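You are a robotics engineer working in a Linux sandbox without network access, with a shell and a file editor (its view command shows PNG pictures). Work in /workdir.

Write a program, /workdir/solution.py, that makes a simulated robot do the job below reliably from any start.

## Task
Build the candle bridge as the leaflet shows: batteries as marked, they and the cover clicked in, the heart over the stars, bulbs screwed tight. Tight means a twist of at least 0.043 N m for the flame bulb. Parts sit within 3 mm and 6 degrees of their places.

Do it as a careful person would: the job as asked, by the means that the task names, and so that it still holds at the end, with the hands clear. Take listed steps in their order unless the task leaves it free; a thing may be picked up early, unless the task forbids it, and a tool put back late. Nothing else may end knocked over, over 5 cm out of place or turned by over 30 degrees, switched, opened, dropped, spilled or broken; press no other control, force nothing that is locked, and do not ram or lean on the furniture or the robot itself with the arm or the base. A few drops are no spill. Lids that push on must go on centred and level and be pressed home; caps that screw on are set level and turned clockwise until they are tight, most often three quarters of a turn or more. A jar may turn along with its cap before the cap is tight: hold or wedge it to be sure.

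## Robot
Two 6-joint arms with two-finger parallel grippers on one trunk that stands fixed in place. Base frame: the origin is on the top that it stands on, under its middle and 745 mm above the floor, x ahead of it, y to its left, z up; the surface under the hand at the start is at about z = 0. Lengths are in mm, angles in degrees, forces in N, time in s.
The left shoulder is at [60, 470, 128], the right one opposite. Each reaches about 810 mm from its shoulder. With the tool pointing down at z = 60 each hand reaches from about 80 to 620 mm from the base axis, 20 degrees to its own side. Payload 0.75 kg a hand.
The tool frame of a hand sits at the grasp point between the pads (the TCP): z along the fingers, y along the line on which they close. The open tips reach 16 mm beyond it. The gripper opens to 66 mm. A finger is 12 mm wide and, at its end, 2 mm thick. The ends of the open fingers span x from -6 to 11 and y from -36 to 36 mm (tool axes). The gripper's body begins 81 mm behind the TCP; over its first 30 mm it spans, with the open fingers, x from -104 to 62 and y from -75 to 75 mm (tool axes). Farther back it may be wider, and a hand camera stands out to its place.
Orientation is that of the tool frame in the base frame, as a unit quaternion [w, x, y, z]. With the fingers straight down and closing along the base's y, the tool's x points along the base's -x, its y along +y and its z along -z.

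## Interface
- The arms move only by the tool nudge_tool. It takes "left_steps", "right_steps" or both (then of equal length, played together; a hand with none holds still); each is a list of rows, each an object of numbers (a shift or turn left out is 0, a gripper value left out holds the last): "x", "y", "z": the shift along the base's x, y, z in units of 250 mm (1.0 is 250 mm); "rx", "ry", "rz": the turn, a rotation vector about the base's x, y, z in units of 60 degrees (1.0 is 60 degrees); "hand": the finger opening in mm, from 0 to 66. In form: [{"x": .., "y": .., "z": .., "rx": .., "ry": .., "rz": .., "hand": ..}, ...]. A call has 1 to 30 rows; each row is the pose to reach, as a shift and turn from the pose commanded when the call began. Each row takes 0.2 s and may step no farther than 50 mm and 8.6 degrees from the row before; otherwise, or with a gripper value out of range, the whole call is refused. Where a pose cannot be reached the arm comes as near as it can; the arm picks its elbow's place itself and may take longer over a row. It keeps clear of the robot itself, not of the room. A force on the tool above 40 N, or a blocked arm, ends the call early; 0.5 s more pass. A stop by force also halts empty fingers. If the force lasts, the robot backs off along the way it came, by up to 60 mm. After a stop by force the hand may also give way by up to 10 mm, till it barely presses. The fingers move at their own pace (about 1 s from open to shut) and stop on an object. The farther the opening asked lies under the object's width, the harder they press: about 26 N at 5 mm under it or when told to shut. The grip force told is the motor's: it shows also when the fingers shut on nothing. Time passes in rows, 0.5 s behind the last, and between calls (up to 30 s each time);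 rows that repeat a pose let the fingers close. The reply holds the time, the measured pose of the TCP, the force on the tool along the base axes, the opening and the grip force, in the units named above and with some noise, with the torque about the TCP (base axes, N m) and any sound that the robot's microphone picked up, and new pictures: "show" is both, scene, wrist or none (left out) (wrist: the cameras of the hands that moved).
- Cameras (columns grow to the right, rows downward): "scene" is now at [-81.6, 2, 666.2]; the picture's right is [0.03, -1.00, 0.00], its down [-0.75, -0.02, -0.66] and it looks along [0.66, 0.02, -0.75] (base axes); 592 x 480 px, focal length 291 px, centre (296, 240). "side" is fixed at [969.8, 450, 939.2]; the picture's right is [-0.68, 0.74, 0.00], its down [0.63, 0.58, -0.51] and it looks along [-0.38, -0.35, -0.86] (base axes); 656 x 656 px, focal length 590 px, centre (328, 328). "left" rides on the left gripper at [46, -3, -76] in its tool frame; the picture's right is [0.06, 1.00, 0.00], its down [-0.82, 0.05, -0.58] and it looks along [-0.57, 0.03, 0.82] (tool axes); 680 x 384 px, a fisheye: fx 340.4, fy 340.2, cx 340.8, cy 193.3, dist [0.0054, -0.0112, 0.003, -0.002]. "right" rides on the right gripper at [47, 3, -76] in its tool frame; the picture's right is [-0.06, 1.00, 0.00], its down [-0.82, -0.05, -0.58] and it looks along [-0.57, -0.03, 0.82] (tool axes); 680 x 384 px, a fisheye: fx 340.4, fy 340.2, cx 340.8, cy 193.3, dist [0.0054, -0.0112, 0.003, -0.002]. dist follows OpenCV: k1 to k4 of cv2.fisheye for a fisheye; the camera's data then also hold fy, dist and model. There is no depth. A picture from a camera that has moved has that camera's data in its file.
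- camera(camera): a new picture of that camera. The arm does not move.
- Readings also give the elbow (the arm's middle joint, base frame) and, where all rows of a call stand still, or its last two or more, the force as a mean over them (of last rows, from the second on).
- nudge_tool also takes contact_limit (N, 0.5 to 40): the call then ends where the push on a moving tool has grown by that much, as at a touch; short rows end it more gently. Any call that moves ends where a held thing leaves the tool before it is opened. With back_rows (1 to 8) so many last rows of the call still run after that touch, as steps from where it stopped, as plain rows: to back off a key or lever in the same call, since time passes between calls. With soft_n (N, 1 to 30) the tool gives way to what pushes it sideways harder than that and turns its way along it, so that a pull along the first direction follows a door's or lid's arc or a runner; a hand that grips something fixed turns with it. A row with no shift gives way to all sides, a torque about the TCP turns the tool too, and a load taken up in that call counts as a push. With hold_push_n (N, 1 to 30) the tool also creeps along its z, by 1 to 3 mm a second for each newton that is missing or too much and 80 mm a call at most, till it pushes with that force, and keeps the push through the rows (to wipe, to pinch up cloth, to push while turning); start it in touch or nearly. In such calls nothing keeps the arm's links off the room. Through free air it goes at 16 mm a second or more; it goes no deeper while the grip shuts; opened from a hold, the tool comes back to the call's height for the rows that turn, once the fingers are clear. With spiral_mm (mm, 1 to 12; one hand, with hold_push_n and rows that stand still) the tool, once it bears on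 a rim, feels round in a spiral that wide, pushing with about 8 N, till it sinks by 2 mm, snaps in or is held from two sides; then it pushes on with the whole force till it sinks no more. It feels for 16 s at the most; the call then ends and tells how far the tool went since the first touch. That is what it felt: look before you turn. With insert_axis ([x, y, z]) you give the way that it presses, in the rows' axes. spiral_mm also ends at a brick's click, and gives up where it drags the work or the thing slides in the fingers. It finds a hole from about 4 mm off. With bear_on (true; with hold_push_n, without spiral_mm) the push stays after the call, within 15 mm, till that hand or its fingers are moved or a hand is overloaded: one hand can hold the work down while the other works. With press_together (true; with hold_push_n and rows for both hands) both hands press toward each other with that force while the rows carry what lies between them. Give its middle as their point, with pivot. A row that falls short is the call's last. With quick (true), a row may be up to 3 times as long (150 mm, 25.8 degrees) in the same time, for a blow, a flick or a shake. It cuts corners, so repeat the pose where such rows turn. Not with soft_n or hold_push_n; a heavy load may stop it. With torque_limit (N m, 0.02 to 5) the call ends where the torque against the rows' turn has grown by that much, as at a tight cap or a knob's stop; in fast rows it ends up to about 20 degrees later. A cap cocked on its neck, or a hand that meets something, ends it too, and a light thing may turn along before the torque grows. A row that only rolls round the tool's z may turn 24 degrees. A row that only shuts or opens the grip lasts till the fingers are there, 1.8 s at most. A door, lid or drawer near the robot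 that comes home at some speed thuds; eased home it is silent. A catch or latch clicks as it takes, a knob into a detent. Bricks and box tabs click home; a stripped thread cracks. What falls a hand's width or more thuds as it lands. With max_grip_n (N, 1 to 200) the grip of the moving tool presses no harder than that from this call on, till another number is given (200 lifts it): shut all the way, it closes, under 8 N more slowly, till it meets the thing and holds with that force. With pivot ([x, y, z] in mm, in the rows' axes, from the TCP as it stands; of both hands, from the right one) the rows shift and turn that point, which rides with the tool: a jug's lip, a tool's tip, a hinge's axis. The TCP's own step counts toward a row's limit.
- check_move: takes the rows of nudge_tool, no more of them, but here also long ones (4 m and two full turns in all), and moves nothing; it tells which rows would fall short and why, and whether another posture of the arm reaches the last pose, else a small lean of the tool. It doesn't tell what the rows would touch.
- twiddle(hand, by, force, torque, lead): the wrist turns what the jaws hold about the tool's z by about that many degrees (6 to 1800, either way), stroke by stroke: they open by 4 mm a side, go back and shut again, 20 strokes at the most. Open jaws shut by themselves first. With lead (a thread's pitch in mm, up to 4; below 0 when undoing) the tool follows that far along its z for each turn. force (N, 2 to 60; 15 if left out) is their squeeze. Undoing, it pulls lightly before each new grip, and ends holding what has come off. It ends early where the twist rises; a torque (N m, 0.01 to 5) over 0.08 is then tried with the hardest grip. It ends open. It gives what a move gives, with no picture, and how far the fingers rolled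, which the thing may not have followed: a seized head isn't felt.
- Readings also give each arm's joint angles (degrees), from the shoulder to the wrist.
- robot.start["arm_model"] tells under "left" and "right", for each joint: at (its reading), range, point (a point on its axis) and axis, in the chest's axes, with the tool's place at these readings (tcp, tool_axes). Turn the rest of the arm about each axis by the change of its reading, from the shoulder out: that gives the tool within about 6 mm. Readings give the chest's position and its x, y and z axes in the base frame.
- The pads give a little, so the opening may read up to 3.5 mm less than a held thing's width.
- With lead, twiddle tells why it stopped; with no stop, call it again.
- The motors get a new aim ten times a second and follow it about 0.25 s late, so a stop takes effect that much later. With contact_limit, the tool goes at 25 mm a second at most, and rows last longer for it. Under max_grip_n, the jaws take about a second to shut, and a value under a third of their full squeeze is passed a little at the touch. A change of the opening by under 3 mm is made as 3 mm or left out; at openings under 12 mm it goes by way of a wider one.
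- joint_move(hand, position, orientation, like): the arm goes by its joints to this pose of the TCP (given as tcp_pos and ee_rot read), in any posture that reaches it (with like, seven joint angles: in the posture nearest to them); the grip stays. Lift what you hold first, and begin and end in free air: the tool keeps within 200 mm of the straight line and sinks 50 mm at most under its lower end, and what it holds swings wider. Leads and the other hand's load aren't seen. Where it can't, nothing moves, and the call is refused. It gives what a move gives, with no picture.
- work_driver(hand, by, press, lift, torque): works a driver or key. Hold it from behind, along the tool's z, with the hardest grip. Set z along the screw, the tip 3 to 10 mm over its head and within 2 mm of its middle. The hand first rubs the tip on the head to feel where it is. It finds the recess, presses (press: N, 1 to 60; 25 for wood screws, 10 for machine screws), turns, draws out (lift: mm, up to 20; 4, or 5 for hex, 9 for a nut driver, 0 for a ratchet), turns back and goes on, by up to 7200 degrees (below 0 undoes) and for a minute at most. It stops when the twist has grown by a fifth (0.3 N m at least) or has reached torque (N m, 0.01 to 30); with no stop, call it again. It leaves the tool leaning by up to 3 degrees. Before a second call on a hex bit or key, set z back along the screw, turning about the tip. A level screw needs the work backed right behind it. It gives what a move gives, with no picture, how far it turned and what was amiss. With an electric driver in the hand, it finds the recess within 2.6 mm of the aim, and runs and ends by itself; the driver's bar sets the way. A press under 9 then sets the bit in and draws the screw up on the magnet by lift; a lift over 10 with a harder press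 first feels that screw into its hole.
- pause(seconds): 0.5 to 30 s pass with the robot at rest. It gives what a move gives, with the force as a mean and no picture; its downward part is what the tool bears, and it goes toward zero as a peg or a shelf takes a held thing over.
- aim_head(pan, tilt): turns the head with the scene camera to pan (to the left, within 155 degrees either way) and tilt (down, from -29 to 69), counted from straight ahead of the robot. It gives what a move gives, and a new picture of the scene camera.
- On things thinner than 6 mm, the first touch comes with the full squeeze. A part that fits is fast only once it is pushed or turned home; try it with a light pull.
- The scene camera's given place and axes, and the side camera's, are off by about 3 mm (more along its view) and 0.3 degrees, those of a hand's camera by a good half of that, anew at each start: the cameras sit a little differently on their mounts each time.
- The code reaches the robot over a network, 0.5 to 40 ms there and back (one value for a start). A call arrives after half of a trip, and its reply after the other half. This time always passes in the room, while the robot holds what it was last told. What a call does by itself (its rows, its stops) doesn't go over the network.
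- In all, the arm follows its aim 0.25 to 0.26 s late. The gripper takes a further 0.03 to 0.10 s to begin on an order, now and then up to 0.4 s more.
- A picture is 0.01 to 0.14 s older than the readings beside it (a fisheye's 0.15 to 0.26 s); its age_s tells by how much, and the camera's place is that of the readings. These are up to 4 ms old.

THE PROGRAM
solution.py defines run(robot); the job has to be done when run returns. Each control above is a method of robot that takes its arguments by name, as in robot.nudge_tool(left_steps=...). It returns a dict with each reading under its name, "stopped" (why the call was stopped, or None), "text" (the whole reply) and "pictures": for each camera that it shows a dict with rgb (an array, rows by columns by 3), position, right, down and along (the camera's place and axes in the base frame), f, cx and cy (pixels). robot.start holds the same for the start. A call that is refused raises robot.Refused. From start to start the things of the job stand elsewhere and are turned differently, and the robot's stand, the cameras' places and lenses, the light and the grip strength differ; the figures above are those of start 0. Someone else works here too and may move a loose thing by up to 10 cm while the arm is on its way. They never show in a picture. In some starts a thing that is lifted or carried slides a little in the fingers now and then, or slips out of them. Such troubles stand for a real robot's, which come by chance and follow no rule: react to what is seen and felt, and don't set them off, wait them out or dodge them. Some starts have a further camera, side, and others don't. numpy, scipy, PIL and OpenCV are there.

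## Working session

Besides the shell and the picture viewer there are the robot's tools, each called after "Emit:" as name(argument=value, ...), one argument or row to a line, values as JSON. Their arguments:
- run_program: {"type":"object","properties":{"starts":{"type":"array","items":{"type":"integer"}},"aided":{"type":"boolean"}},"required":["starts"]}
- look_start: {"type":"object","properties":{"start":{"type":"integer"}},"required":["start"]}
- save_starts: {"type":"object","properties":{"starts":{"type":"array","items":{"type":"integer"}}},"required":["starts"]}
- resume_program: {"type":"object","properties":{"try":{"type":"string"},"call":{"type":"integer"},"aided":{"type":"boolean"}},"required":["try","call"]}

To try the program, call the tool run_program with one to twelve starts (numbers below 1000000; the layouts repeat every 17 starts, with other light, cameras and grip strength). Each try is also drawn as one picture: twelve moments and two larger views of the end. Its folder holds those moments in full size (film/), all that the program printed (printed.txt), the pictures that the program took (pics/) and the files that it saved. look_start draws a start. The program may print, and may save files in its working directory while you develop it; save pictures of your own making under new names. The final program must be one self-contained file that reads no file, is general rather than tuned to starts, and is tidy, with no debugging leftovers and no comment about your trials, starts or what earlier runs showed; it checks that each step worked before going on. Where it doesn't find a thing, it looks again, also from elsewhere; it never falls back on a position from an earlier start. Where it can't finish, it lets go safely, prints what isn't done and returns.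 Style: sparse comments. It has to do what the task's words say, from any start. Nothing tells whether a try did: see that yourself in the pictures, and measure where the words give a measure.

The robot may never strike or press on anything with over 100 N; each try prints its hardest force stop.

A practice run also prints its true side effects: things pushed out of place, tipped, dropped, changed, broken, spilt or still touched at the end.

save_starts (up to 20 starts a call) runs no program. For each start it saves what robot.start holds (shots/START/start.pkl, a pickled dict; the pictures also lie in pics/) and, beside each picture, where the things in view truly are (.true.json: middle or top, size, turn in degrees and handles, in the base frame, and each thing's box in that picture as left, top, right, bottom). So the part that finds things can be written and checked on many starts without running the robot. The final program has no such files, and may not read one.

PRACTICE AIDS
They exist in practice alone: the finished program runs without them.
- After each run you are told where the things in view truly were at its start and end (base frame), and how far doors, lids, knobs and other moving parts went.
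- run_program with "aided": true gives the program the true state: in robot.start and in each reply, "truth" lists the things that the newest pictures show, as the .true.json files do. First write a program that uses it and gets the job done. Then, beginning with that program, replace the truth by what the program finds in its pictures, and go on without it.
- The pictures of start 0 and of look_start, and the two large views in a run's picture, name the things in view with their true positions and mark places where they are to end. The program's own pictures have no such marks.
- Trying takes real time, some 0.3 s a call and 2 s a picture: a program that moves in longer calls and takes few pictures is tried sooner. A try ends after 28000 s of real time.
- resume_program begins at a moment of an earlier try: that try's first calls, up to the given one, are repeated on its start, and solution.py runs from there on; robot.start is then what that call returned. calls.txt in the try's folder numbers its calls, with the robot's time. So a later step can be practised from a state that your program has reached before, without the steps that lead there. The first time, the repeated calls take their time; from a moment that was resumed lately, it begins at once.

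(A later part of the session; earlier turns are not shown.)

```bash
cd /workdir && cat src/40_arm.py src/35_find.py
```

```text
# ---------------------------------------------------------------- arms

UPPER, FORE, HAND, BEND, STRETCH = 305.85, 300., 199.9, 11.227, 600.
JOINT_LOW, JOINT_HIGH = np.array([-120, -70, 14, -170, 8, -171]), np.array([120, 68, 160, 170, 123, 171])
MOUNTS = {'left': at(46.6, -2.65, -76.1) @ turn([-28.06, -26.42, 83.62]),
          'right': at(46.9, 2.45, -76.3) @ turn([-26.9, -28.45, 90.22])}
WANDER = np.array([1.2, 1.2, 1.2, .3, .3, .3])
STILL = np.array([.025, .12, .12, .08, .08, .12])
SOFTNESS = np.array([0, 12., 14., 40., 40., 0]) / 1000
OPEN = 66.
UPPER_ARM = upper_arm_shape()


def links(q):
    """Frames at the elbow, the wrist and the grasp point, from the shoulder."""
    elbow = turn(Z * q[0]) @ turn(Y * (q[1] + BEND)) @ at(z=UPPER)
    wrist = elbow @ turn(Y * (q[2] - BEND)) @ at(z=FORE)
    return elbow, wrist, wrist @ turn(Z * q[3]) @ turn(Y * q[4]) @ turn(Z * q[5]) @ at(z=HAND)


def joints(T):
    w = carry(T, -Z * HAND)
    d = np.clip(norm(w), 100, UPPER + FORE - .01)
    shoulder = angle_between(w, Z) - np.arccos((d * d + UPPER ** 2 - FORE ** 2) / (2 * d * UPPER)) / RAD - BEND
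    elbow = 180 - np.arccos((UPPER ** 2 + FORE ** 2 - d * d) / (2 * UPPER * FORE)) / RAD + BEND
    M = (turn(Z * heading(w)) @ turn(Y * (shoulder + elbow))).T @ T
    return np.array([heading(w), shoulder, elbow, heading(M[:3, 2]), angle_between(M[:3, 2], Z),
                     heading((-M[2, 0], M[2, 1]))])


def jacobian(q):
    T = links(q)[2]
    return np.array([twist_between(T, links(q + d * 1e-3)[2]) * 1e3 for d in np.eye(6)]).T


def lag(q, way, weight=0.):
    """How far each joint's command must lead it, against weight and friction, when it moves that way."""
    elbow, wrist, tool = (pos(T) @ turn(Z * q[0])[:3, 0] for T in links(q))
    out = (elbow + wrist) / 2
    up = np.array([.17, -.5, .05, .13, .12, .15])
    down = -np.array([.17, .9 + .003 * out, .85, .13, .3, .15])
    return (up + down) / 2 + way * (up - down) / 2 + weight * jacobian(q)[2] * SOFTNESS


def eased(distance, angle, step):
    """Shares of a move that eases in and out, one for each row."""
    n = int(np.ceil(1.5 * max(distance / step, angle / min(6., step / 2), 1)))
    s = np.arange(1, n + 1) / n
    return s * s * (3 - 2 * s)


def line(A, B, step=30.):
    w = twist_between(A, B)
    return [twisted(A, w * s) for s in eased(norm(w[:3]), norm(w[3:]), step)]


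def skin(low, high, gap):
    """Points on the faces of a box."""
    grid = np.stack(np.meshgrid(*[np.linspace(a, b, int((b - a) / gap) + 2) for a, b in zip(low, high)]), -1)
    return grid[((grid == low) | (grid == high)).any(-1)]


BODY = [((-22, -76, -104), (22, 76, -78)), ((22, -13, -97), (63, 13, -75)), ((-106, -30, -148), (-30, 30, -100))]
BODY_POINTS = np.vstack([skin(*box, gap) for box, gap in zip(BODY, (13, 13, 20))])


def hand_shape(opening):
    s = finger_shape(opening).box((-38, -38, -240), (38, 38, -100))
    for box in BODY:
        s.box(*box)
    return s


def hand_points(opening):
    """Points on the hull of the gripper, in the tool frame."""
    slices = np.vstack(finger_shape(opening).corners).reshape(-1, 2, 4, 3)
    rims = np.concatenate([slices, (slices + slices[:, :, [1, 3, 0, 2]]) / 2], 2)
    return np.vstack([BODY_POINTS, np.linspace(rims[:, 0], rims[:, 1], 3, endpoint=False).reshape(-1, 3)])


class Arm:
    """One arm. Poses given to it and taken from it are true ones: it learns its own errors from its camera."""

    def __init__(self, robot, side):
        self.robot, self.side = robot, side
        start = robot.start
        self.base = at(*np.add(start['arm_model'][side]['point'][1], np.round(start['chest position'])))
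        self.mirror = np.array([-1, 1, 1, -1, 1, -1]) if side == 'left' else np.ones(6)
        # Joint offsets, the camera's place on its mount, and a twist for what these leave unexplained nearby.
        self.errors = np.zeros(18)
        self.covariance = np.diag(np.r_[1.5, 1.2, 1.5, 3, 2.5, 2.5, 1.6, 1.6, 1.6, .15, .15, .15, WANDER] ** 2)
        self.q = self.command = self.held = self.grip = self.dropped = self.stopped = self.view = None
        self.span, self.snapped = 0., False
        self.take(start)
        self.rest()

    # ---- state

    def take(self, reply):
        w, x, y, z = reply[self.side + '_ee_rot']
        T = at(*reply[self.side + '_tcp_pos'])
        T[:3, :3] = Rotation.from_quat([x, y, z, w]).as_matrix()
        q = np.delete(reply[self.side + '_joint angles'], 2) * self.mirror
        sureness = np.array([.5, .5, .5, .9, .9, .9])
        J, miss = jacobian(q) * sureness[:, None], twist_between(self.base @ links(q)[2], T) * sureness
        q = q + np.linalg.solve(J.T @ J + np.eye(6), J.T @ miss)
        if self.q is not None:
            w = twist_between(links(self.q)[2], links(q)[2])
            keep = np.r_[np.ones(12), np.full(6, np.exp(-(norm(w[:3]) + 2 * norm(w[3:])) / 400))]
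            self.errors *= keep
            self.covariance *= np.outer(keep, keep)
            self.covariance[12:, 12:] += np.diag(WANDER ** 2 * (1.01 - keep[12:] ** 2))
        self.q, self.reply, self.opening = q, reply, reply[self.side + '_opening']
        self.snapped |= any(sound in str(reply.get('heard')) for sound in ('snap', 'click'))

    def _tool(self, errors):
        return twisted(self.base @ links(self.q + errors[:6])[2], errors[12:])

    def _camera(self, errors):
        return self._tool(errors) @ twisted(MOUNTS[self.side], errors[6:12])

    @property
    def pose(self):
        return self._tool(self.errors)

    @property
    def mount(self):
        return twisted(MOUNTS[self.side], self.errors[6:12])

    @property
    def weight(self):
        return self.held.weight if self.held else 0.

    @property
    def twist(self):
        """The torque with which the roll joint turns clockwise, its own friction included."""
        return -float(self.pose[:3, 2] @ self.reply[self.side + '_torque'])

    def bearing(self, point):
        return heading(point - pos(self.base))

    def joints_for(self, T):
        return joints(inv(self.base) @ twisted(T, -self.errors[12:])) - self.errors[:6]

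    def stretch(self, T):
        """The distance from shoulder to wrist, as the motors would read it, or in truth if that is more."""
        true = norm(carry(T, -Z * HAND) - pos(self.base))
        return max(true, norm(pos(links(self.joints_for(T))[1])))

    def reaches(self, T, spare=0.):
        q, play = self.joints_for(T), max(-spare / 2, 0)
        return (self.stretch(T) <= STRETCH - spare
                and bool(np.all((q > JOINT_LOW - play) & (q < JOINT_HIGH + play))))

    def within(self, T, spare=6.):
        """T, drawn toward the shoulder and turned as far as the joints require."""
        for _ in range(6):
            over = self.stretch(T) - STRETCH + spare
            if over > 0:
                T = shifted(T, unit((pos(self.base) - carry(T, -Z * HAND)) * (1, 1, 0)) * (over + .5))
        q = self.joints_for(T)
        return T @ inv(links(q)[2]) @ links(np.clip(q, JOINT_LOW + 1, JOINT_HIGH - 1))[2]

    def hull(self, T, opening=None, load=True):
        """Centres and radii of balls that stand for the forearm, the gripper and what it holds."""
        elbow, wrist, _ = (pos(self.base @ frame) for frame in links(joints(inv(self.base) @ T)))
        arm = np.vstack([np.linspace(elbow, wrist, 8), np.linspace(wrist, carry(T, -Z * 135), 3)[1:]])
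        hand = hand_points(self.opening if opening is None else opening)
        if self.held and load:
            hand = np.vstack([hand, carry(self.held.place, np.vstack(self.held.shape.corners))])
        return np.vstack([arm, carry(T, hand)]), np.r_[np.full(len(arm), 38.), np.zeros(len(hand))]

    def elbow_room(self, T, points):
        q = joints(inv(self.base) @ T)
        return UPPER_ARM.gap(carry(inv(self.base @ turn(Z * q[0]) @ turn(Y * q[1])), points)).min()

    # ---- seeing

    def look(self):
        picture = self.robot.camera(camera=self.side)['pictures'][self.side]
        view = View(picture)
        view.pose, self.view = self._camera(self.errors), view
        view.blocker = Shape().add(finger_shape(self.opening), inv(self.mount))
        view.slopes_of_camera = np.array([twist_between(view.pose, self._camera(self.errors + d * 1e-3)) * 1e3
                                          for d in np.eye(18)]).T
        J = view.slopes_of_camera
        view.doubt = np.linalg.cholesky(J @ self.covariance @ J.T + np.diag([.2, .2, .2, .06, .06, .06]) ** 2)
        return view

    def learn(self, fit):
        """Takes in what a fit has shown about the camera's pose."""
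        view = fit.view
        after = np.linalg.inv(np.eye(len(fit.z)) + fit.information)[:6, :6]
        gain = self.covariance @ view.slopes_of_camera.T @ np.linalg.inv(view.doubt.T)
        self.errors = self.errors + gain @ fit.z[:6]
        self.covariance = self.covariance - gain @ (np.eye(6) - after) @ gain.T
        view.pose, view.doubt = self._camera(self.errors), np.zeros((6, 0))
        return view.pose @ inv(fit.camera) @ fit.pose

    def find_fingertips(self):
        """Measures where the camera sits on the hand, from the open fingers in its picture."""
        view = self.look()
        view.pose, view.blocker = self.mount, Shape()
        view.doubt = np.linalg.cholesky(self.covariance[6:12, 6:12])
        fit = Fit(view, fingertip_shape(self.opening), np.eye(4), np.zeros((6, 0)))
        if fit.good(.75):
            view.slopes_of_camera = np.eye(18)[6:12]
            self.learn(fit)

    # ---- moving

    def _rows(self, commands, hand):
        rows, last = [], self.command
        for command in commands:
            w = twist_between(last, command)
            n = int(np.ceil(max(norm(w[:3]) / 48, norm(w[3:]) / 8.3, 1e-6)))
            rows += [twisted(last, w * (k + 1) / n) for k in range(n)]
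            last = command
        for i in range(0, len(rows), 20 if len(rows) > 30 else 30):
            part = rows[i:i + (20 if len(rows) > 30 else 30)]
            steps = [dict(zip(('x', 'y', 'z', 'rx', 'ry', 'rz'),
                              map(float, twist_between(self.command, row) / (250, 250, 250, 60, 60, 60))))
                     for row in part]
            yield part[-1], [dict(step, hand=float(hand)) for step in steps] if hand is not None else steps

    def _lead(self, q, way):
        return self.base @ links(q + lag(q, way, self.weight))[2]

    def rest(self):
        """Lets the arm rest where it is, with no push. This also makes its command known again."""
        self.command = self._lead(self.q, 0)
        x, y, z, w = Rotation.from_matrix(self.command[:3, :3]).as_quat().tolist()
        self.take(self.robot.joint_move(hand=self.side, position=pos(self.command).tolist(), orientation=[w, x, y, z],
                                        like=list(self.reply[self.side + '_joint angles'])))

    def send(self, commands, hand=None, **options):
        """Plays raw commands; tells whether they ran to their end."""
        for end, steps in self._rows(commands, hand):
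            self.take(self.robot.nudge_tool(**{self.side + '_steps': steps}, **options))
            self.stopped = self.reply['stopped']
            if self.stopped:
                self.rest()
            else:
                self.command = end
            if hand is None and self.held and (self.opening < self.span - 3 or 'left the' in (self.stopped or '')):
                self.dropped = self.let_go()
                raise Trouble(f'the {self.dropped.kind} slipped out')
            if self.stopped:
                return False
        return True

    def follow(self, poses):
        """Passes through the poses, one a row, each joint led by its lag; the move may end in touch."""
        commands, last, way = [], self.q, np.zeros(6)
        for q in map(self.joints_for, poses):
            moves = abs(q - last) > STILL
            way, last = np.where(moves, np.sign(q - last), way), np.where(moves, q, last)
            commands.append(self._lead(q, way))
        return self.send(commands + commands[-1:] * 2)

    def glide(self, goal, step):
        return self.follow(line(self.pose, goal, step))

    def go(self, goal, step=30.):
        """A straight move through free air."""
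        if not self.glide(goal, step):
            raise Trouble(f'the {self.side} arm was stopped on its way')

    def swing(self, A, B, step):
        """Poses from A to B with all joints turning evenly."""
        a, b = (joints(inv(self.base) @ T) for T in (A, B))
        return [self.base @ links(a + s * (b - a))[2] for s in eased(norm(pos(B) - pos(A)), abs(b - a).max(), step)]

    def settle(self, T, across=.4, upright=1.5, tries=10):
        """Homes in on T through free air; joints that are in place are left idle in their play."""
        goal = self.joints_for(T)
        for _ in range(tries):
            miss = twist_between(self.pose, T)
            if norm(miss[:2]) < across and abs(miss[2]) < upright and norm(miss[3:]) < across + .15:
                return True
            need = goal - self.q
            way = np.sign(need) * (abs(need) > STILL)
            lead = joints(inv(self.base) @ self.command) - self.q
            edge = lag(goal, .85 * way, self.weight)
            lead = edge + way * np.clip(way * (lead - edge), 0, .5)
            if not self.send([self.base @ links(np.where(way, goal, self.q) + lead)[2]] * 3):
                raise Trouble(f'the {self.side} arm was stopped on its way')
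        return False

    def bear(self, T, force, rows=3):
        """Pushes straight down with about that force from T, or falls through to where the push is spent."""
        q = self.joints_for(T)
        way = np.sign(np.linalg.lstsq(jacobian(q), -np.eye(6)[2], rcond=None)[0]) * (0, 1, 1, 0, 1, 0)
        goal = self.base @ links(q + lag(q, way, self.weight - force))[2]
        return self.send(line(self.command, goal, 8.) + [goal] * rows)

    def roll(self, angle):
        """Turns the last joint alone, clockwise for a hand that points down."""
        parts = int(abs(angle) // 90) + 1
        return self.send([self.command @ turn(Z * angle * min(k + 1, parts) / parts) for k in range(parts + 1)])

    def fingers(self, opening, **options):
        self.send([self.command] * 3, opening, **options)

    def hold(self, thing, place):
        thing.put(self, place)
        self.held, self.grip, self.span, self.snapped = thing, place, self.opening, False

    def let_go(self):
        thing, self.held = self.held, None
        thing.put(None, thing.pose)
        return thing
# ---------------------------------------------------------------- finding things by colour

# For each thing: a colour, and the height, length and width of the patch that has it.
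PATCHES = {'plinth': ('red', 30, 336, 90), 'tray': ('green', 8, 340, 250), 'leaflet': ('pale', 0, 188, 420),
           'battery': ('blue', 13, 36, 26), 'cover': ('grey', 6, 190, 60), 'arch': ('gold', 183, 16, 16),
           'ring': ('gold', 6, 34, 34), 'sleeve': ('white', 30, 30, 30), 'bulb': ('gold', 22, 24, 24),
           'fallen sleeve': ('white', 11, 65, 22), 'fallen bulb': ('gold', 10, 36, 19)}
# The pose of each small thing over the ground under its patch.
RESTS = {'battery': at(z=13), 'cover': at(z=4), 'arch': at(z=18.5), 'ring': at(), 'sleeve': at(), 'bulb': at(),
         'fallen sleeve': at(-32.5, 0, 10.9) @ turn(Y * 90), 'fallen bulb': at(-25, 0, 9.7) @ turn(Y * 90)}
# The further spins and pitches at which a fallen thing may lie.
TUMBLES = {'battery': [(180, 0), (0, 45), (180, 45), (0, -45), (180, -45), (0, -90)], 'fallen bulb': [(180, 0)]}


def coloured(log, name):
    """Which pixels (log R, G, B) have a thing's colour."""
    warm, yellow, light = log[..., 0] - log[..., 1], log[..., 1] - log[..., 2], log.mean(-1)
    return {'red': (warm > .48) & (yellow < .62 * warm),
            'green': (warm < .01) & (yellow > .08) & (yellow < .5),
            'blue': (warm < .04) & (yellow < -.04),
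            'gold': (yellow > .6) & (warm < .8 * yellow),
            'grey': (abs(warm - .07) < .08) & (abs(yellow - .08) < .11) & (light > 3.7) & (light < 4.9),
            'pale': (abs(warm - .07) < .09) & (yellow < .28) & (yellow > .03),
            'white': (abs(warm - .07) < .09) & (yellow < .28) & (yellow > .03) & (light > 4.6)}[name]


def scan(view, kind, yaws, xs, ys, count=1, ground=None, cell=4.):
    """The level poses at which a thing's patch best covers its colour, each with how well it does."""
    colour, height, long, wide = PATCHES[kind]
    points = np.stack(np.meshgrid(np.arange(*xs, cell), np.arange(*ys, cell), [height]), -1)[:, :, 0]
    if ground:
        points[..., 2] += ground(points)
    mask = coloured(view.sample(view.log, view.project(points)), colour)
    mask[mask] = view.clear(carry(inv(view.pose), points[mask]))
    r = int(np.hypot(long, wide) / 2 / cell) + 6
    grid = np.stack(np.meshgrid(*[np.arange(-r, r + 1) * cell] * 2), -1)
    scores = []
    for yaw in yaws:
        out = (abs(grid @ turn(Z * yaw)[:2, :2]) - (long / 2, wide / 2)).max(-1)
        kernel = (out < 0) / (out < 0).sum() - .25 * ((out >= 0) & (out < 20)) / ((out >= 0) & (out < 20)).sum()
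        scores.append(cv2.filter2D(mask.astype(np.float32), -1, kernel, borderType=cv2.BORDER_CONSTANT))
    scores, found = np.array(scores), []
    for _ in range(count):
        k, *i = np.unravel_index(scores.argmax(), scores.shape)
        point = points[tuple(i)]
        found.append((flat(*point - Z * height, yaws[k]), scores[k][tuple(i)]))
        scores[:, np.linalg.norm((points - point)[..., :2], axis=-1) < wide] = 0
    return found


def contrast(view, mix, T, these, those):
    """How much more of a mix of colours some points of a thing show than others."""
    tints = []
    for points in (carry(T, these), carry(T, those)):
        points = points[view.clear(carry(inv(view.pose), points))]
        if not len(points):
            raise Trouble('a marking is hidden')
        tints.append(np.median(view.sample(view.log, view.project(points)[None])[0] @ MIXES[mix]))
    return tints[0] - tints[1]


def lattice(xs, ys, zs):
    return np.stack(np.meshgrid(xs, ys, zs), -1).reshape(-1, 3)
```

```bash
cd /workdir && cat src/10_geom.py src/20_shapes.py
```

```text
"""Builds the advent candle bridge: batteries, cover, arch, drip rings, sleeves, bulbs.

Parts are located by fitting their edges in the hand cameras. The same fits calibrate each arm, whose
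readings are off by degrees. Lengths are in mm and angles in degrees; poses are 4x4 matrices.
"""
from functools import partial
from itertools import product

import cv2
import numpy as np
from scipy.ndimage import gaussian_filter1d
from scipy.spatial import ConvexHull
from scipy.spatial.transform import Rotation

X, Y, Z = np.eye(3)
RAD = np.pi / 180


class Trouble(Exception):
    """A step went wrong in a way that calls for a fresh look."""


class OutOfReach(Trouble):
    """No posture of an arm serves."""


# ---------------------------------------------------------------- geometry

def unit(v):
    return v / (np.linalg.norm(v, axis=-1, keepdims=True) + 1e-12)


def norm(v):
    return float(np.linalg.norm(v))


def wrap(angle):
    return (angle + 180) % 360 - 180


def heading(v):
    return np.degrees(np.arctan2(v[1], v[0]))


def angle_between(a, b):
    return np.degrees(np.arccos(np.clip(unit(a) @ unit(b), -1, 1)))


def at(x=0., y=0., z=0.):
    T = np.eye(4)
    T[:3, 3] = x, y, z
    return T


def turn(vector):
    T = np.eye(4)
    T[:3, :3] = cv2.Rodrigues(np.asarray(vector, float) * RAD)[0]
    return T


def flat(x, y, z, yaw):
    return at(x, y, z) @ turn(Z * yaw)


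def pos(T):
    return T[:3, 3].copy()


def yaw_of(T):
    return heading(T[:3, 0])


def lean_of(T):
    return angle_between(T[:3, 2], Z)


def rotvec(T):
    return Rotation.from_matrix(T[:3, :3]).as_rotvec(degrees=True)


def inv(T):
    return np.linalg.inv(T)


def carry(T, points):
    return np.asarray(points, float) @ T[:3, :3].T + T[:3, 3]


def shifted(T, shift):
    return at(*shift) @ T


def up(T, height):
    return shifted(T, Z * height)


def level(T):
    return flat(*pos(T), yaw_of(T))


def upright(T):
    """T turned the shortest way that makes its z vertical."""
    return twisted(T, np.r_[0, 0, 0, unit(np.cross(T[:3, 2], Z)) * lean_of(T)])


def twisted(T, twist, about=None):
    """T turned by twist[3:] about a point (its own origin by default), then shifted by twist[:3]."""
    about = pos(T) if about is None else about
    return at(*(about + twist[:3])) @ turn(twist[3:]) @ at(*-about) @ T


def twist_between(A, B):
    return np.r_[pos(B) - pos(A), rotvec(B @ inv(A))]


def lever(r):
    """Maps a twist about a point to the same twist about the point r further on."""
    A = np.eye(6)
    A[:3, 3:] = np.cross(np.eye(3), r).T * RAD
    return A


def downward(yaw, tilt=0., toward=None):
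    """Fingers down with the camera facing yaw; the tips are swung out by tilt toward a heading."""
    toward = yaw if toward is None else toward
    return turn(Z * toward) @ turn(-Y * tilt) @ turn(Z * (yaw - toward)) @ turn(Y * 180)


# ---------------------------------------------------------------- part models

# An edge is sought as a rise, from outside to inside, of one of these mixes of log R, G, B, or as any change.
MIXES = np.array([[1, -1, 0], [.33, .33, .33], [-.33, -.33, -.33], [-.6, 0, .6], [.6, 0, -.6], [-1.2, 1.2, 0],
                  [1, -2, 1], [0, 0, .8], [0, 0, 0]], np.float32)
RED, LIGHT, DARK, BLUE, GOLD, GREEN, GREY, PALE, ANY = range(len(MIXES))


def spokes(axis, n):
    u = unit(np.cross(axis, X if abs(axis[0]) < .9 else Y))
    t = np.arange(n)[:, None] * 2 * np.pi / n
    return np.cos(t) * u + np.sin(t) * np.cross(axis, u)


class Shape:
    """Visible edges and occluding convex solids of a rigid thing."""

    def __init__(self):
        self.sharp, self.round, self.solids, self.corners = [], [], [], []

    def solid(self, points):
        self.solids.append(np.unique(ConvexHull(points).equations.round(5), axis=0))
        self.corners.append(np.array(points, float))
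        return self

    def box(self, low, high):
        return self.solid([(x, y, z) for x in (low[0], high[0]) for y in (low[1], high[1]) for z in (low[2], high[2])])

    def edge(self, a, b, face, side, kind, crease=None, gap=4.):
        """An edge of the face with normal `face`; `side` is the normal of the face beyond it."""
        a, b = np.array(a, float), np.array(b, float)
        n = max(2, int(norm(b - a) / gap))
        points = a + (np.arange(n)[:, None] + .7) / (n + .4) * (b - a)
        self._add(points, unit(b - a), face, side, kind, crease)
        return self

    def _add(self, points, along, face, side, kind, crease):
        columns = [np.broadcast_to(v, points.shape) for v in (points, along, face, side)]
        kinds = np.tile([-1 if k is None else k for k in (kind, crease)], (len(points), 1))
        self.sharp.append(np.hstack(columns + [kinds]))

    def outline(self, corners, face, kind, crease=None, gap=4., hole=False, skip=()):
        corners = np.array(corners, float)
        area = np.cross(corners, np.roll(corners, -1, 0)).sum(0) @ face
        for i, (a, b) in enumerate(zip(corners, np.roll(corners, -1, 0))):
            if i not in skip:
                side = unit(np.cross(b - a, face)) * np.sign(area) * (-1 if hole else 1)
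                self.edge(a, b, face, side, kind, crease, gap)
        return self

    def circle(self, centre, radius, face, kind, crease=None, hole=False, n=28):
        out = spokes(face, n)
        self._add(np.array(centre) + radius * out, np.cross(face, out), face, -out if hole else out, kind, crease)
        return self

    def foot(self, centre, radius, axis, kind, n=28):
        """The far rim of a cylinder, seen past its wall."""
        out = spokes(axis, n)
        self._add(np.array(centre) + radius * out, np.cross(axis, out), out, -axis, kind, None)
        return self

    def bulges(self, profile, kind, n=40):
        """The rims at which an upright body of revolution bends."""
        out = spokes(Z, n)
        for (a, ra), (b, rb), (c, rc) in zip(profile, profile[1:], profile[2:]):
            below, above = unit(out * (b - a) + Z * (ra - rb)), unit(out * (c - b) + Z * (rb - rc))
            self._add(Z * b + rb * out, np.cross(Z, out), above, below, kind, None)
        return self

    def turned(self, origin, axis, profile, kind, gap=3., solid=True):
        """The silhouette of a body of revolution; profile lists (height, radius)."""
        h, r = np.array(profile, float).T
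        if kind is not None:
            n = max(2, int((h[-1] - h[0]) / gap))
            s = h[0] + (np.arange(n) + .6) / (n + .2) * (h[-1] - h[0])
            slope = (np.interp(s + .5, h, r) - np.interp(s - .5, h, r))
            self.round.append(np.c_[np.array(origin) + s[:, None] * axis, np.tile(axis, (n, 1)),
                                    np.interp(s, h, r), slope, np.full(n, kind)])
        if solid:
            out, few = spokes(axis, 12), slice(None, None, max(1, len(h) // 4))
            self.solid(np.vstack([np.array(origin) + a * axis + b * out for a, b in zip(h[few], r[few])]))
        return self

    def block(self, low, high, kind, crease=None, gap=4., solid=True):
        (a, b, c), (d, e, f) = low, high
        top = np.array([(a, b, f), (d, b, f), (d, e, f), (a, e, f)], float)
        self.outline(top, Z, kind, crease, gap)
        for i, normal in enumerate((-Y, X, Y, -X)):
            p, q, down = top[i], top[(i + 1) % 4], Z * (c - f)
            self.outline([p, q, q + down, p + down], normal, kind, gap=gap, skip=(0,))
        return self.box(low, high) if solid else self

    def add(self, other, T=np.eye(4), edges=True):
        R = T[:3, :3]
        for s in other.sharp if edges else ():
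            self.sharp.append(np.c_[carry(T, s[:, :3]), (s[:, 3:12].reshape(-1, 3) @ R.T).reshape(-1, 9), s[:, 12:]])
        for s in other.round if edges else ():
            self.round.append(np.c_[carry(T, s[:, :3]), s[:, 3:6] @ R.T, s[:, 6:]])
        self.solids += [s @ inv(T) for s in other.solids]
        self.corners += [carry(T, c) for c in other.corners]
        return self

    def gap(self, points):
        """How far each point lies outside the solids."""
        planes = np.vstack(self.solids)
        firsts = np.cumsum([0] + [len(s) for s in self.solids[:-1]])
        return np.maximum.reduceat(points @ planes[:, :3].T + planes[:, 3], firsts, axis=-1).min(-1)

    def hides(self, eye, points, spare=1.5, grow=0.):
        ray = points - eye
        end = 1 - spare / np.linalg.norm(ray, axis=1)
        hidden = np.zeros(len(points), bool)
        for planes in self.solids:
            rate = ray @ planes[:, :3].T
            t = -(planes[:, :3] @ eye + planes[:, 3] - grow) / np.where(abs(rate) < 1e-9, 1e-9, rate)
            enter = np.where(rate < 0, t, 0).max(1)
            hidden |= enter < np.minimum(np.where(rate >= 0, t, np.inf).min(1), end)
        return hidden

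    def edges(self, eye):
        """Points on visible edges, the outward normals of their planes of sight, and their kinds."""
        found = []
        if self.sharp:
            s = np.vstack(self.sharp)
            p, along, face, side = s[:, 0:3], s[:, 3:6], s[:, 6:9], s[:, 9:12]
            sight = unit(eye - p)
            facing = (side * sight).sum(1)
            kind = np.where(facing > 0, s[:, 13], s[:, 12])
            kind = np.where((facing > 0) & (facing < .04) & (s[:, 12] != s[:, 13]), -1, kind)
            out = unit(np.cross(sight, along))
            across = np.cross(along, face)
            out *= np.sign((out * across).sum(1) * (across * side).sum(1))[:, None]
            found.append(np.c_[p, out, kind][((face * sight).sum(1) > .08) & (kind >= 0)])
        if self.round:
            s = np.vstack(self.round)
            centre, axis, r, slope = s[:, 0:3], s[:, 3:6], s[:, 6], s[:, 7]
            height = ((eye - centre) * axis).sum(1)
            radial = eye - centre - height[:, None] * axis
            c = (r + slope * height) / (np.linalg.norm(radial, axis=1) + 1e-9)
            for sign in (1, -1):
                out = (c[:, None] * unit(radial)
                       + sign * np.sqrt(np.clip(1 - c * c, 0, 1))[:, None] * np.cross(axis, unit(radial)))
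                found.append(np.c_[centre + r[:, None] * out, unit(out - slope[:, None] * axis), s[:, 8]][abs(c) < .97])
        e = np.vstack(found)
        e = e[~self.hides(eye, e[:, :3], grow=-.4)]
        return e[:, :3], e[:, 3:6], e[:, 6].astype(int)


def rectangle(x, length, width, z):
    return [(x + a * length / 2, b * width / 2, z) for a, b in ((-1, -1), (1, -1), (1, 1), (-1, 1))]


PLINTH_TOP, CLIPS_Z, SEAT_Z, SEATS = 42., 16., 21., (-61., 0., 61.)
POSTS, STEPS, POST_TALL, TENON = (-120., -60., 0., 60., 120.), (34., 69., 104., 69., 34.), 70.3, 17.6
ARCH_Z, RING_FLOOR, BELLY, LOOSE_DEPTH, TIGHT_DEPTH = 42.5, 3.1, 22., 6., 9.6
TRAY_Z, TRAY_LONG, TRAY_WIDE, TRAY_RIM = 4., 340., 250., 14.
SHEET = np.array([(0., -210, 0), (0, 210, 0), (-148, 210, 257), (-148, -210, 257)])
FLAME = [(10, 6), (13, 7.6), (17, 9.5), (22, 9.7), (27, 9.4), (33, 7.65), (39, 5.8), (45, 3.25), (50, .95)]


def plinth_shape(marks=(0, 0, 0)):
    """Origin under its middle; the stars face -y. Each seat's mark has its plus end toward the given heading."""
    s = Shape().block((-168, -38, 0), (168, 38, PLINTH_TOP), RED, LIGHT, 6, solid=False)
    for low, high in (((-168, -38), (168, -28.2)), ((-168, 28.2), (168, 38)),
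                      ((-168, -38), (-92.2, 38)), ((92.2, -38), (168, 38))):
        s.box((*low, 0), (*high, PLINTH_TOP))
    for x in (-135, 135):
        s.outline(rectangle(x, 31, 19, PLINTH_TOP), Z, LIGHT, LIGHT, 3, hole=True)
    s.outline(rectangle(0, 184.4, 56.4, PLINTH_TOP), Z, RED, LIGHT, 4, hole=True)
    mark = Shape().outline(rectangle(-6.2, 32.6, 20.4, 0), Z, BLUE, BLUE, 4, skip=(1, 3))
    mark.edge((10.1, -9, 0), (10.1, 9, 0), Z, X, BLUE, BLUE, 3)
    for x, way in zip(SEATS, marks):
        s.add(mark, flat(x, 0, 8.2, way))
    for x in (-91.5, -30.5, 30.5, 91.5):
        s.box((x - 5.5, -9, 8), (x + 5.5, 9, 27))
    return s


def ring_shape():
    s = Shape().turned((0, 0, 0), Z, [(0, 18), (12, 18)], GOLD, solid=False).foot((0, 0, 0), 18, Z, GOLD)
    s.circle((0, 0, 12), 18.05, Z, GOLD, LIGHT, n=36).circle((0, 0, 12), 15.75, Z, ANY, ANY, hole=True, n=32)
    s.circle((0, 0, RING_FLOOR), 7.3, Z, ANY, ANY, hole=True, n=20)
    for k in range(12):
        s.solid(carry(turn(Z * 30 * k), [(r, g * r * .27, z) for r in (15.5, 17.4) for g in (-1, 1) for z in (0, 12)]))
    return s


def sleeve_shape(kind=PALE, crease=LIGHT):
    s = Shape().turned((0, 0, 0), Z, [(0, 10.9), (65, 10.9)], kind).foot((0, 0, 0), 10.9, Z, PALE, 24)
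    return s.circle((0, 0, 65), 10.9, Z, kind, crease).circle((0, 0, 65), 7.3, Z, crease, crease, hole=True)


def bulb_shape():
    """Origin under its screw base."""
    return Shape().turned((0, 0, 0), Z, FLAME, GOLD, gap=1.2).bulges(FLAME, GOLD)


def cell_shape():
    """Origin in its middle, x toward the white plus end."""
    s = Shape().turned((0, 0, 0), X, [(-23.5, 13), (10, 13)], BLUE, gap=2., solid=False)
    s.turned((0, 0, 0), X, [(12, 13), (22, 13)], LIGHT, gap=2., solid=False)
    s.foot((-24.5, 0, 0), 12.5, X, BLUE).foot((11, 0, 0), 13, -X, BLUE).foot((22.8, 0, 0), 12.5, -X, LIGHT)
    return s.turned((0, 0, 0), X, [(-24.5, 13), (22.8, 13)], None)


def cover_shape(kind=GREY):
    """Origin under the middle of its plate."""
    s = Shape().outline(rectangle(0, 190, 60, 2.8), Z, kind, kind, gap=3).box((-95, -30, -4), (95, 30, 3))
    return s.block((-17.5, -5.4, 3), (17.5, 5.4, 16.5), ANY, gap=3)


def post_shape():
    s = Shape().turned((0, 0, 0), Z, [(0, 6.5), (POST_TALL, 6.5)], None)
    s.turned((0, 0, 0), Z, [(1, 6.5), (58, 6.5)], ANY, solid=False).foot((0, 0, 0), 6.5, Z, DARK, 12)
    s.turned((0, 0, 0), Z, [(60, 6.5), (69.5, 6.5)], ANY, solid=False).foot((0, 0, 58.9), 6.5, Z, GOLD, 14)
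    return s.circle((0, 0, POST_TALL), 4.65, Z, LIGHT, LIGHT, hole=True, n=24)


def arch_shape():
    """Origin between the shoulders of its tenons; the heart faces -y."""
    s = Shape()
    half = [(0, 67.3), (113.3, 0), (154.8, 0), (154.8, 34), (90, 34), (90, 69), (30, 69), (30, 104)]
    profile = half + [(-x, z) for x, z in half[:0:-1]]
    for y in (-11.85, 11.85):
        s.outline([(x, y, z) for x, z in profile], Y * np.sign(y), ANY, ANY, gap=5)
    for (x, long), z in zip(((-122.4, 64.8), (-60, 60), (0, 60), (60, 60), (122.4, 64.8)), STEPS):
        s.outline(rectangle(x, long, 23.7, z), Z, ANY, gap=5, skip=(3,) if x > 0 else (1,) if x < 0 else ())
    for sign in (-1, 1):
        for piece in ([(0, 67.3), (30, 49.5), (30, 104), (0, 104)], [(30, 49.5), (90, 13.8), (90, 69), (30, 69)],
                      [(90, 13.8), (113.3, 0), (154.8, 0), (154.8, 34), (90, 34)]):
            s.solid([(sign * x, y, z) for x, z in piece for y in (-11.85, 11.85)])
        s.block((sign * 135 - 15.1, -9, -TENON), (sign * 135 + 15.1, 9, 0), ANY, gap=2)
    for x, z in zip(POSTS, STEPS):
        s.add(post_shape(), at(x, 0, z))
    return s


def tray_shape():
    s = Shape()
    for axis, along, a, b in ((X, Y, TRAY_LONG / 2, TRAY_WIDE / 2), (Y, X, TRAY_WIDE / 2, TRAY_LONG / 2)):
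        for out in (axis, -axis):
            ends = [out * a + along * (b - 20) * k for k in (-1, 1)]
            wall = unit(out - .35 * Z)
            s.edge(ends[0] + Z * TRAY_RIM, ends[1] + Z * TRAY_RIM, Z, wall, GREEN, gap=6)
            s.edge(ends[0] - 5 * out, ends[1] - 5 * out, wall, -Z, GREEN, gap=6)
            s.solid([end - out * k + Z * z for end in ends for k, z in ((6, 0), (9, 0), (1, TRAY_RIM), (5, TRAY_RIM))])
    return s


def leaflet_shape():
    """Origin in the middle of the sheet's foot, which faces x."""
    normal = unit(np.array([257., 0, 148]))
    s = Shape().outline(SHEET, normal, PALE, gap=10).outline(SHEET, -normal, PALE, gap=10)
    s.outline(rectangle(-95, 188, 420, 1), Z, BLUE, BLUE, gap=8, skip=(1,))
    return s.solid(np.vstack([SHEET, SHEET - 2 * normal]))


def upper_arm_shape():
    """Origin at the shoulder, z along the link."""
    return Shape().solid([(x, sign * y, z) for sign in (-1, 1) for x, y, z in (
        (-22, 20, -15), (22, 20, -15), (-22, 47, 262), (-22, 47, 325), (82, 47, 272), (82, 47, 325))])


def finger_shape(opening):
    """The fingers in the tool frame."""
    s = Shape()
    rows = [(17.5, -3, 8, -.1, 3.3), (-20, -18, 14, 3.5, 25.8), (-38, -29, 20, 3.6, 27), (-50, -34, 30, 4.5, 28),
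            (-70, -37, 30, 6, 28)]
    for sign in (-1, 1):
        for pair in zip(rows, rows[1:]):
            s.solid([(x, sign * (opening / 2 + y), z) for z, *xy in pair for x in xy[:2] for y in xy[2:]])
    return s


def fingertip_shape(opening):
    s = Shape()
    for sign in (-1, 1):
        a, b, c, d, e = (np.array([(-2.37, .43, 17.12), (7.51, .43, 17.12), (-15.54, 4.05, -20), (7.51, 3.18, 17.12),
                                   (13.41, 25.31, -20)]) + Y * opening / 2) * (1, sign, 1)
        s.edge(a, b, -sign * Y, Z, DARK, gap=1.).edge(a, c, -sign * Y, -X, DARK, gap=2.)
        s.edge(d, e, X, sign * Y, DARK, gap=2.)
    return s
```

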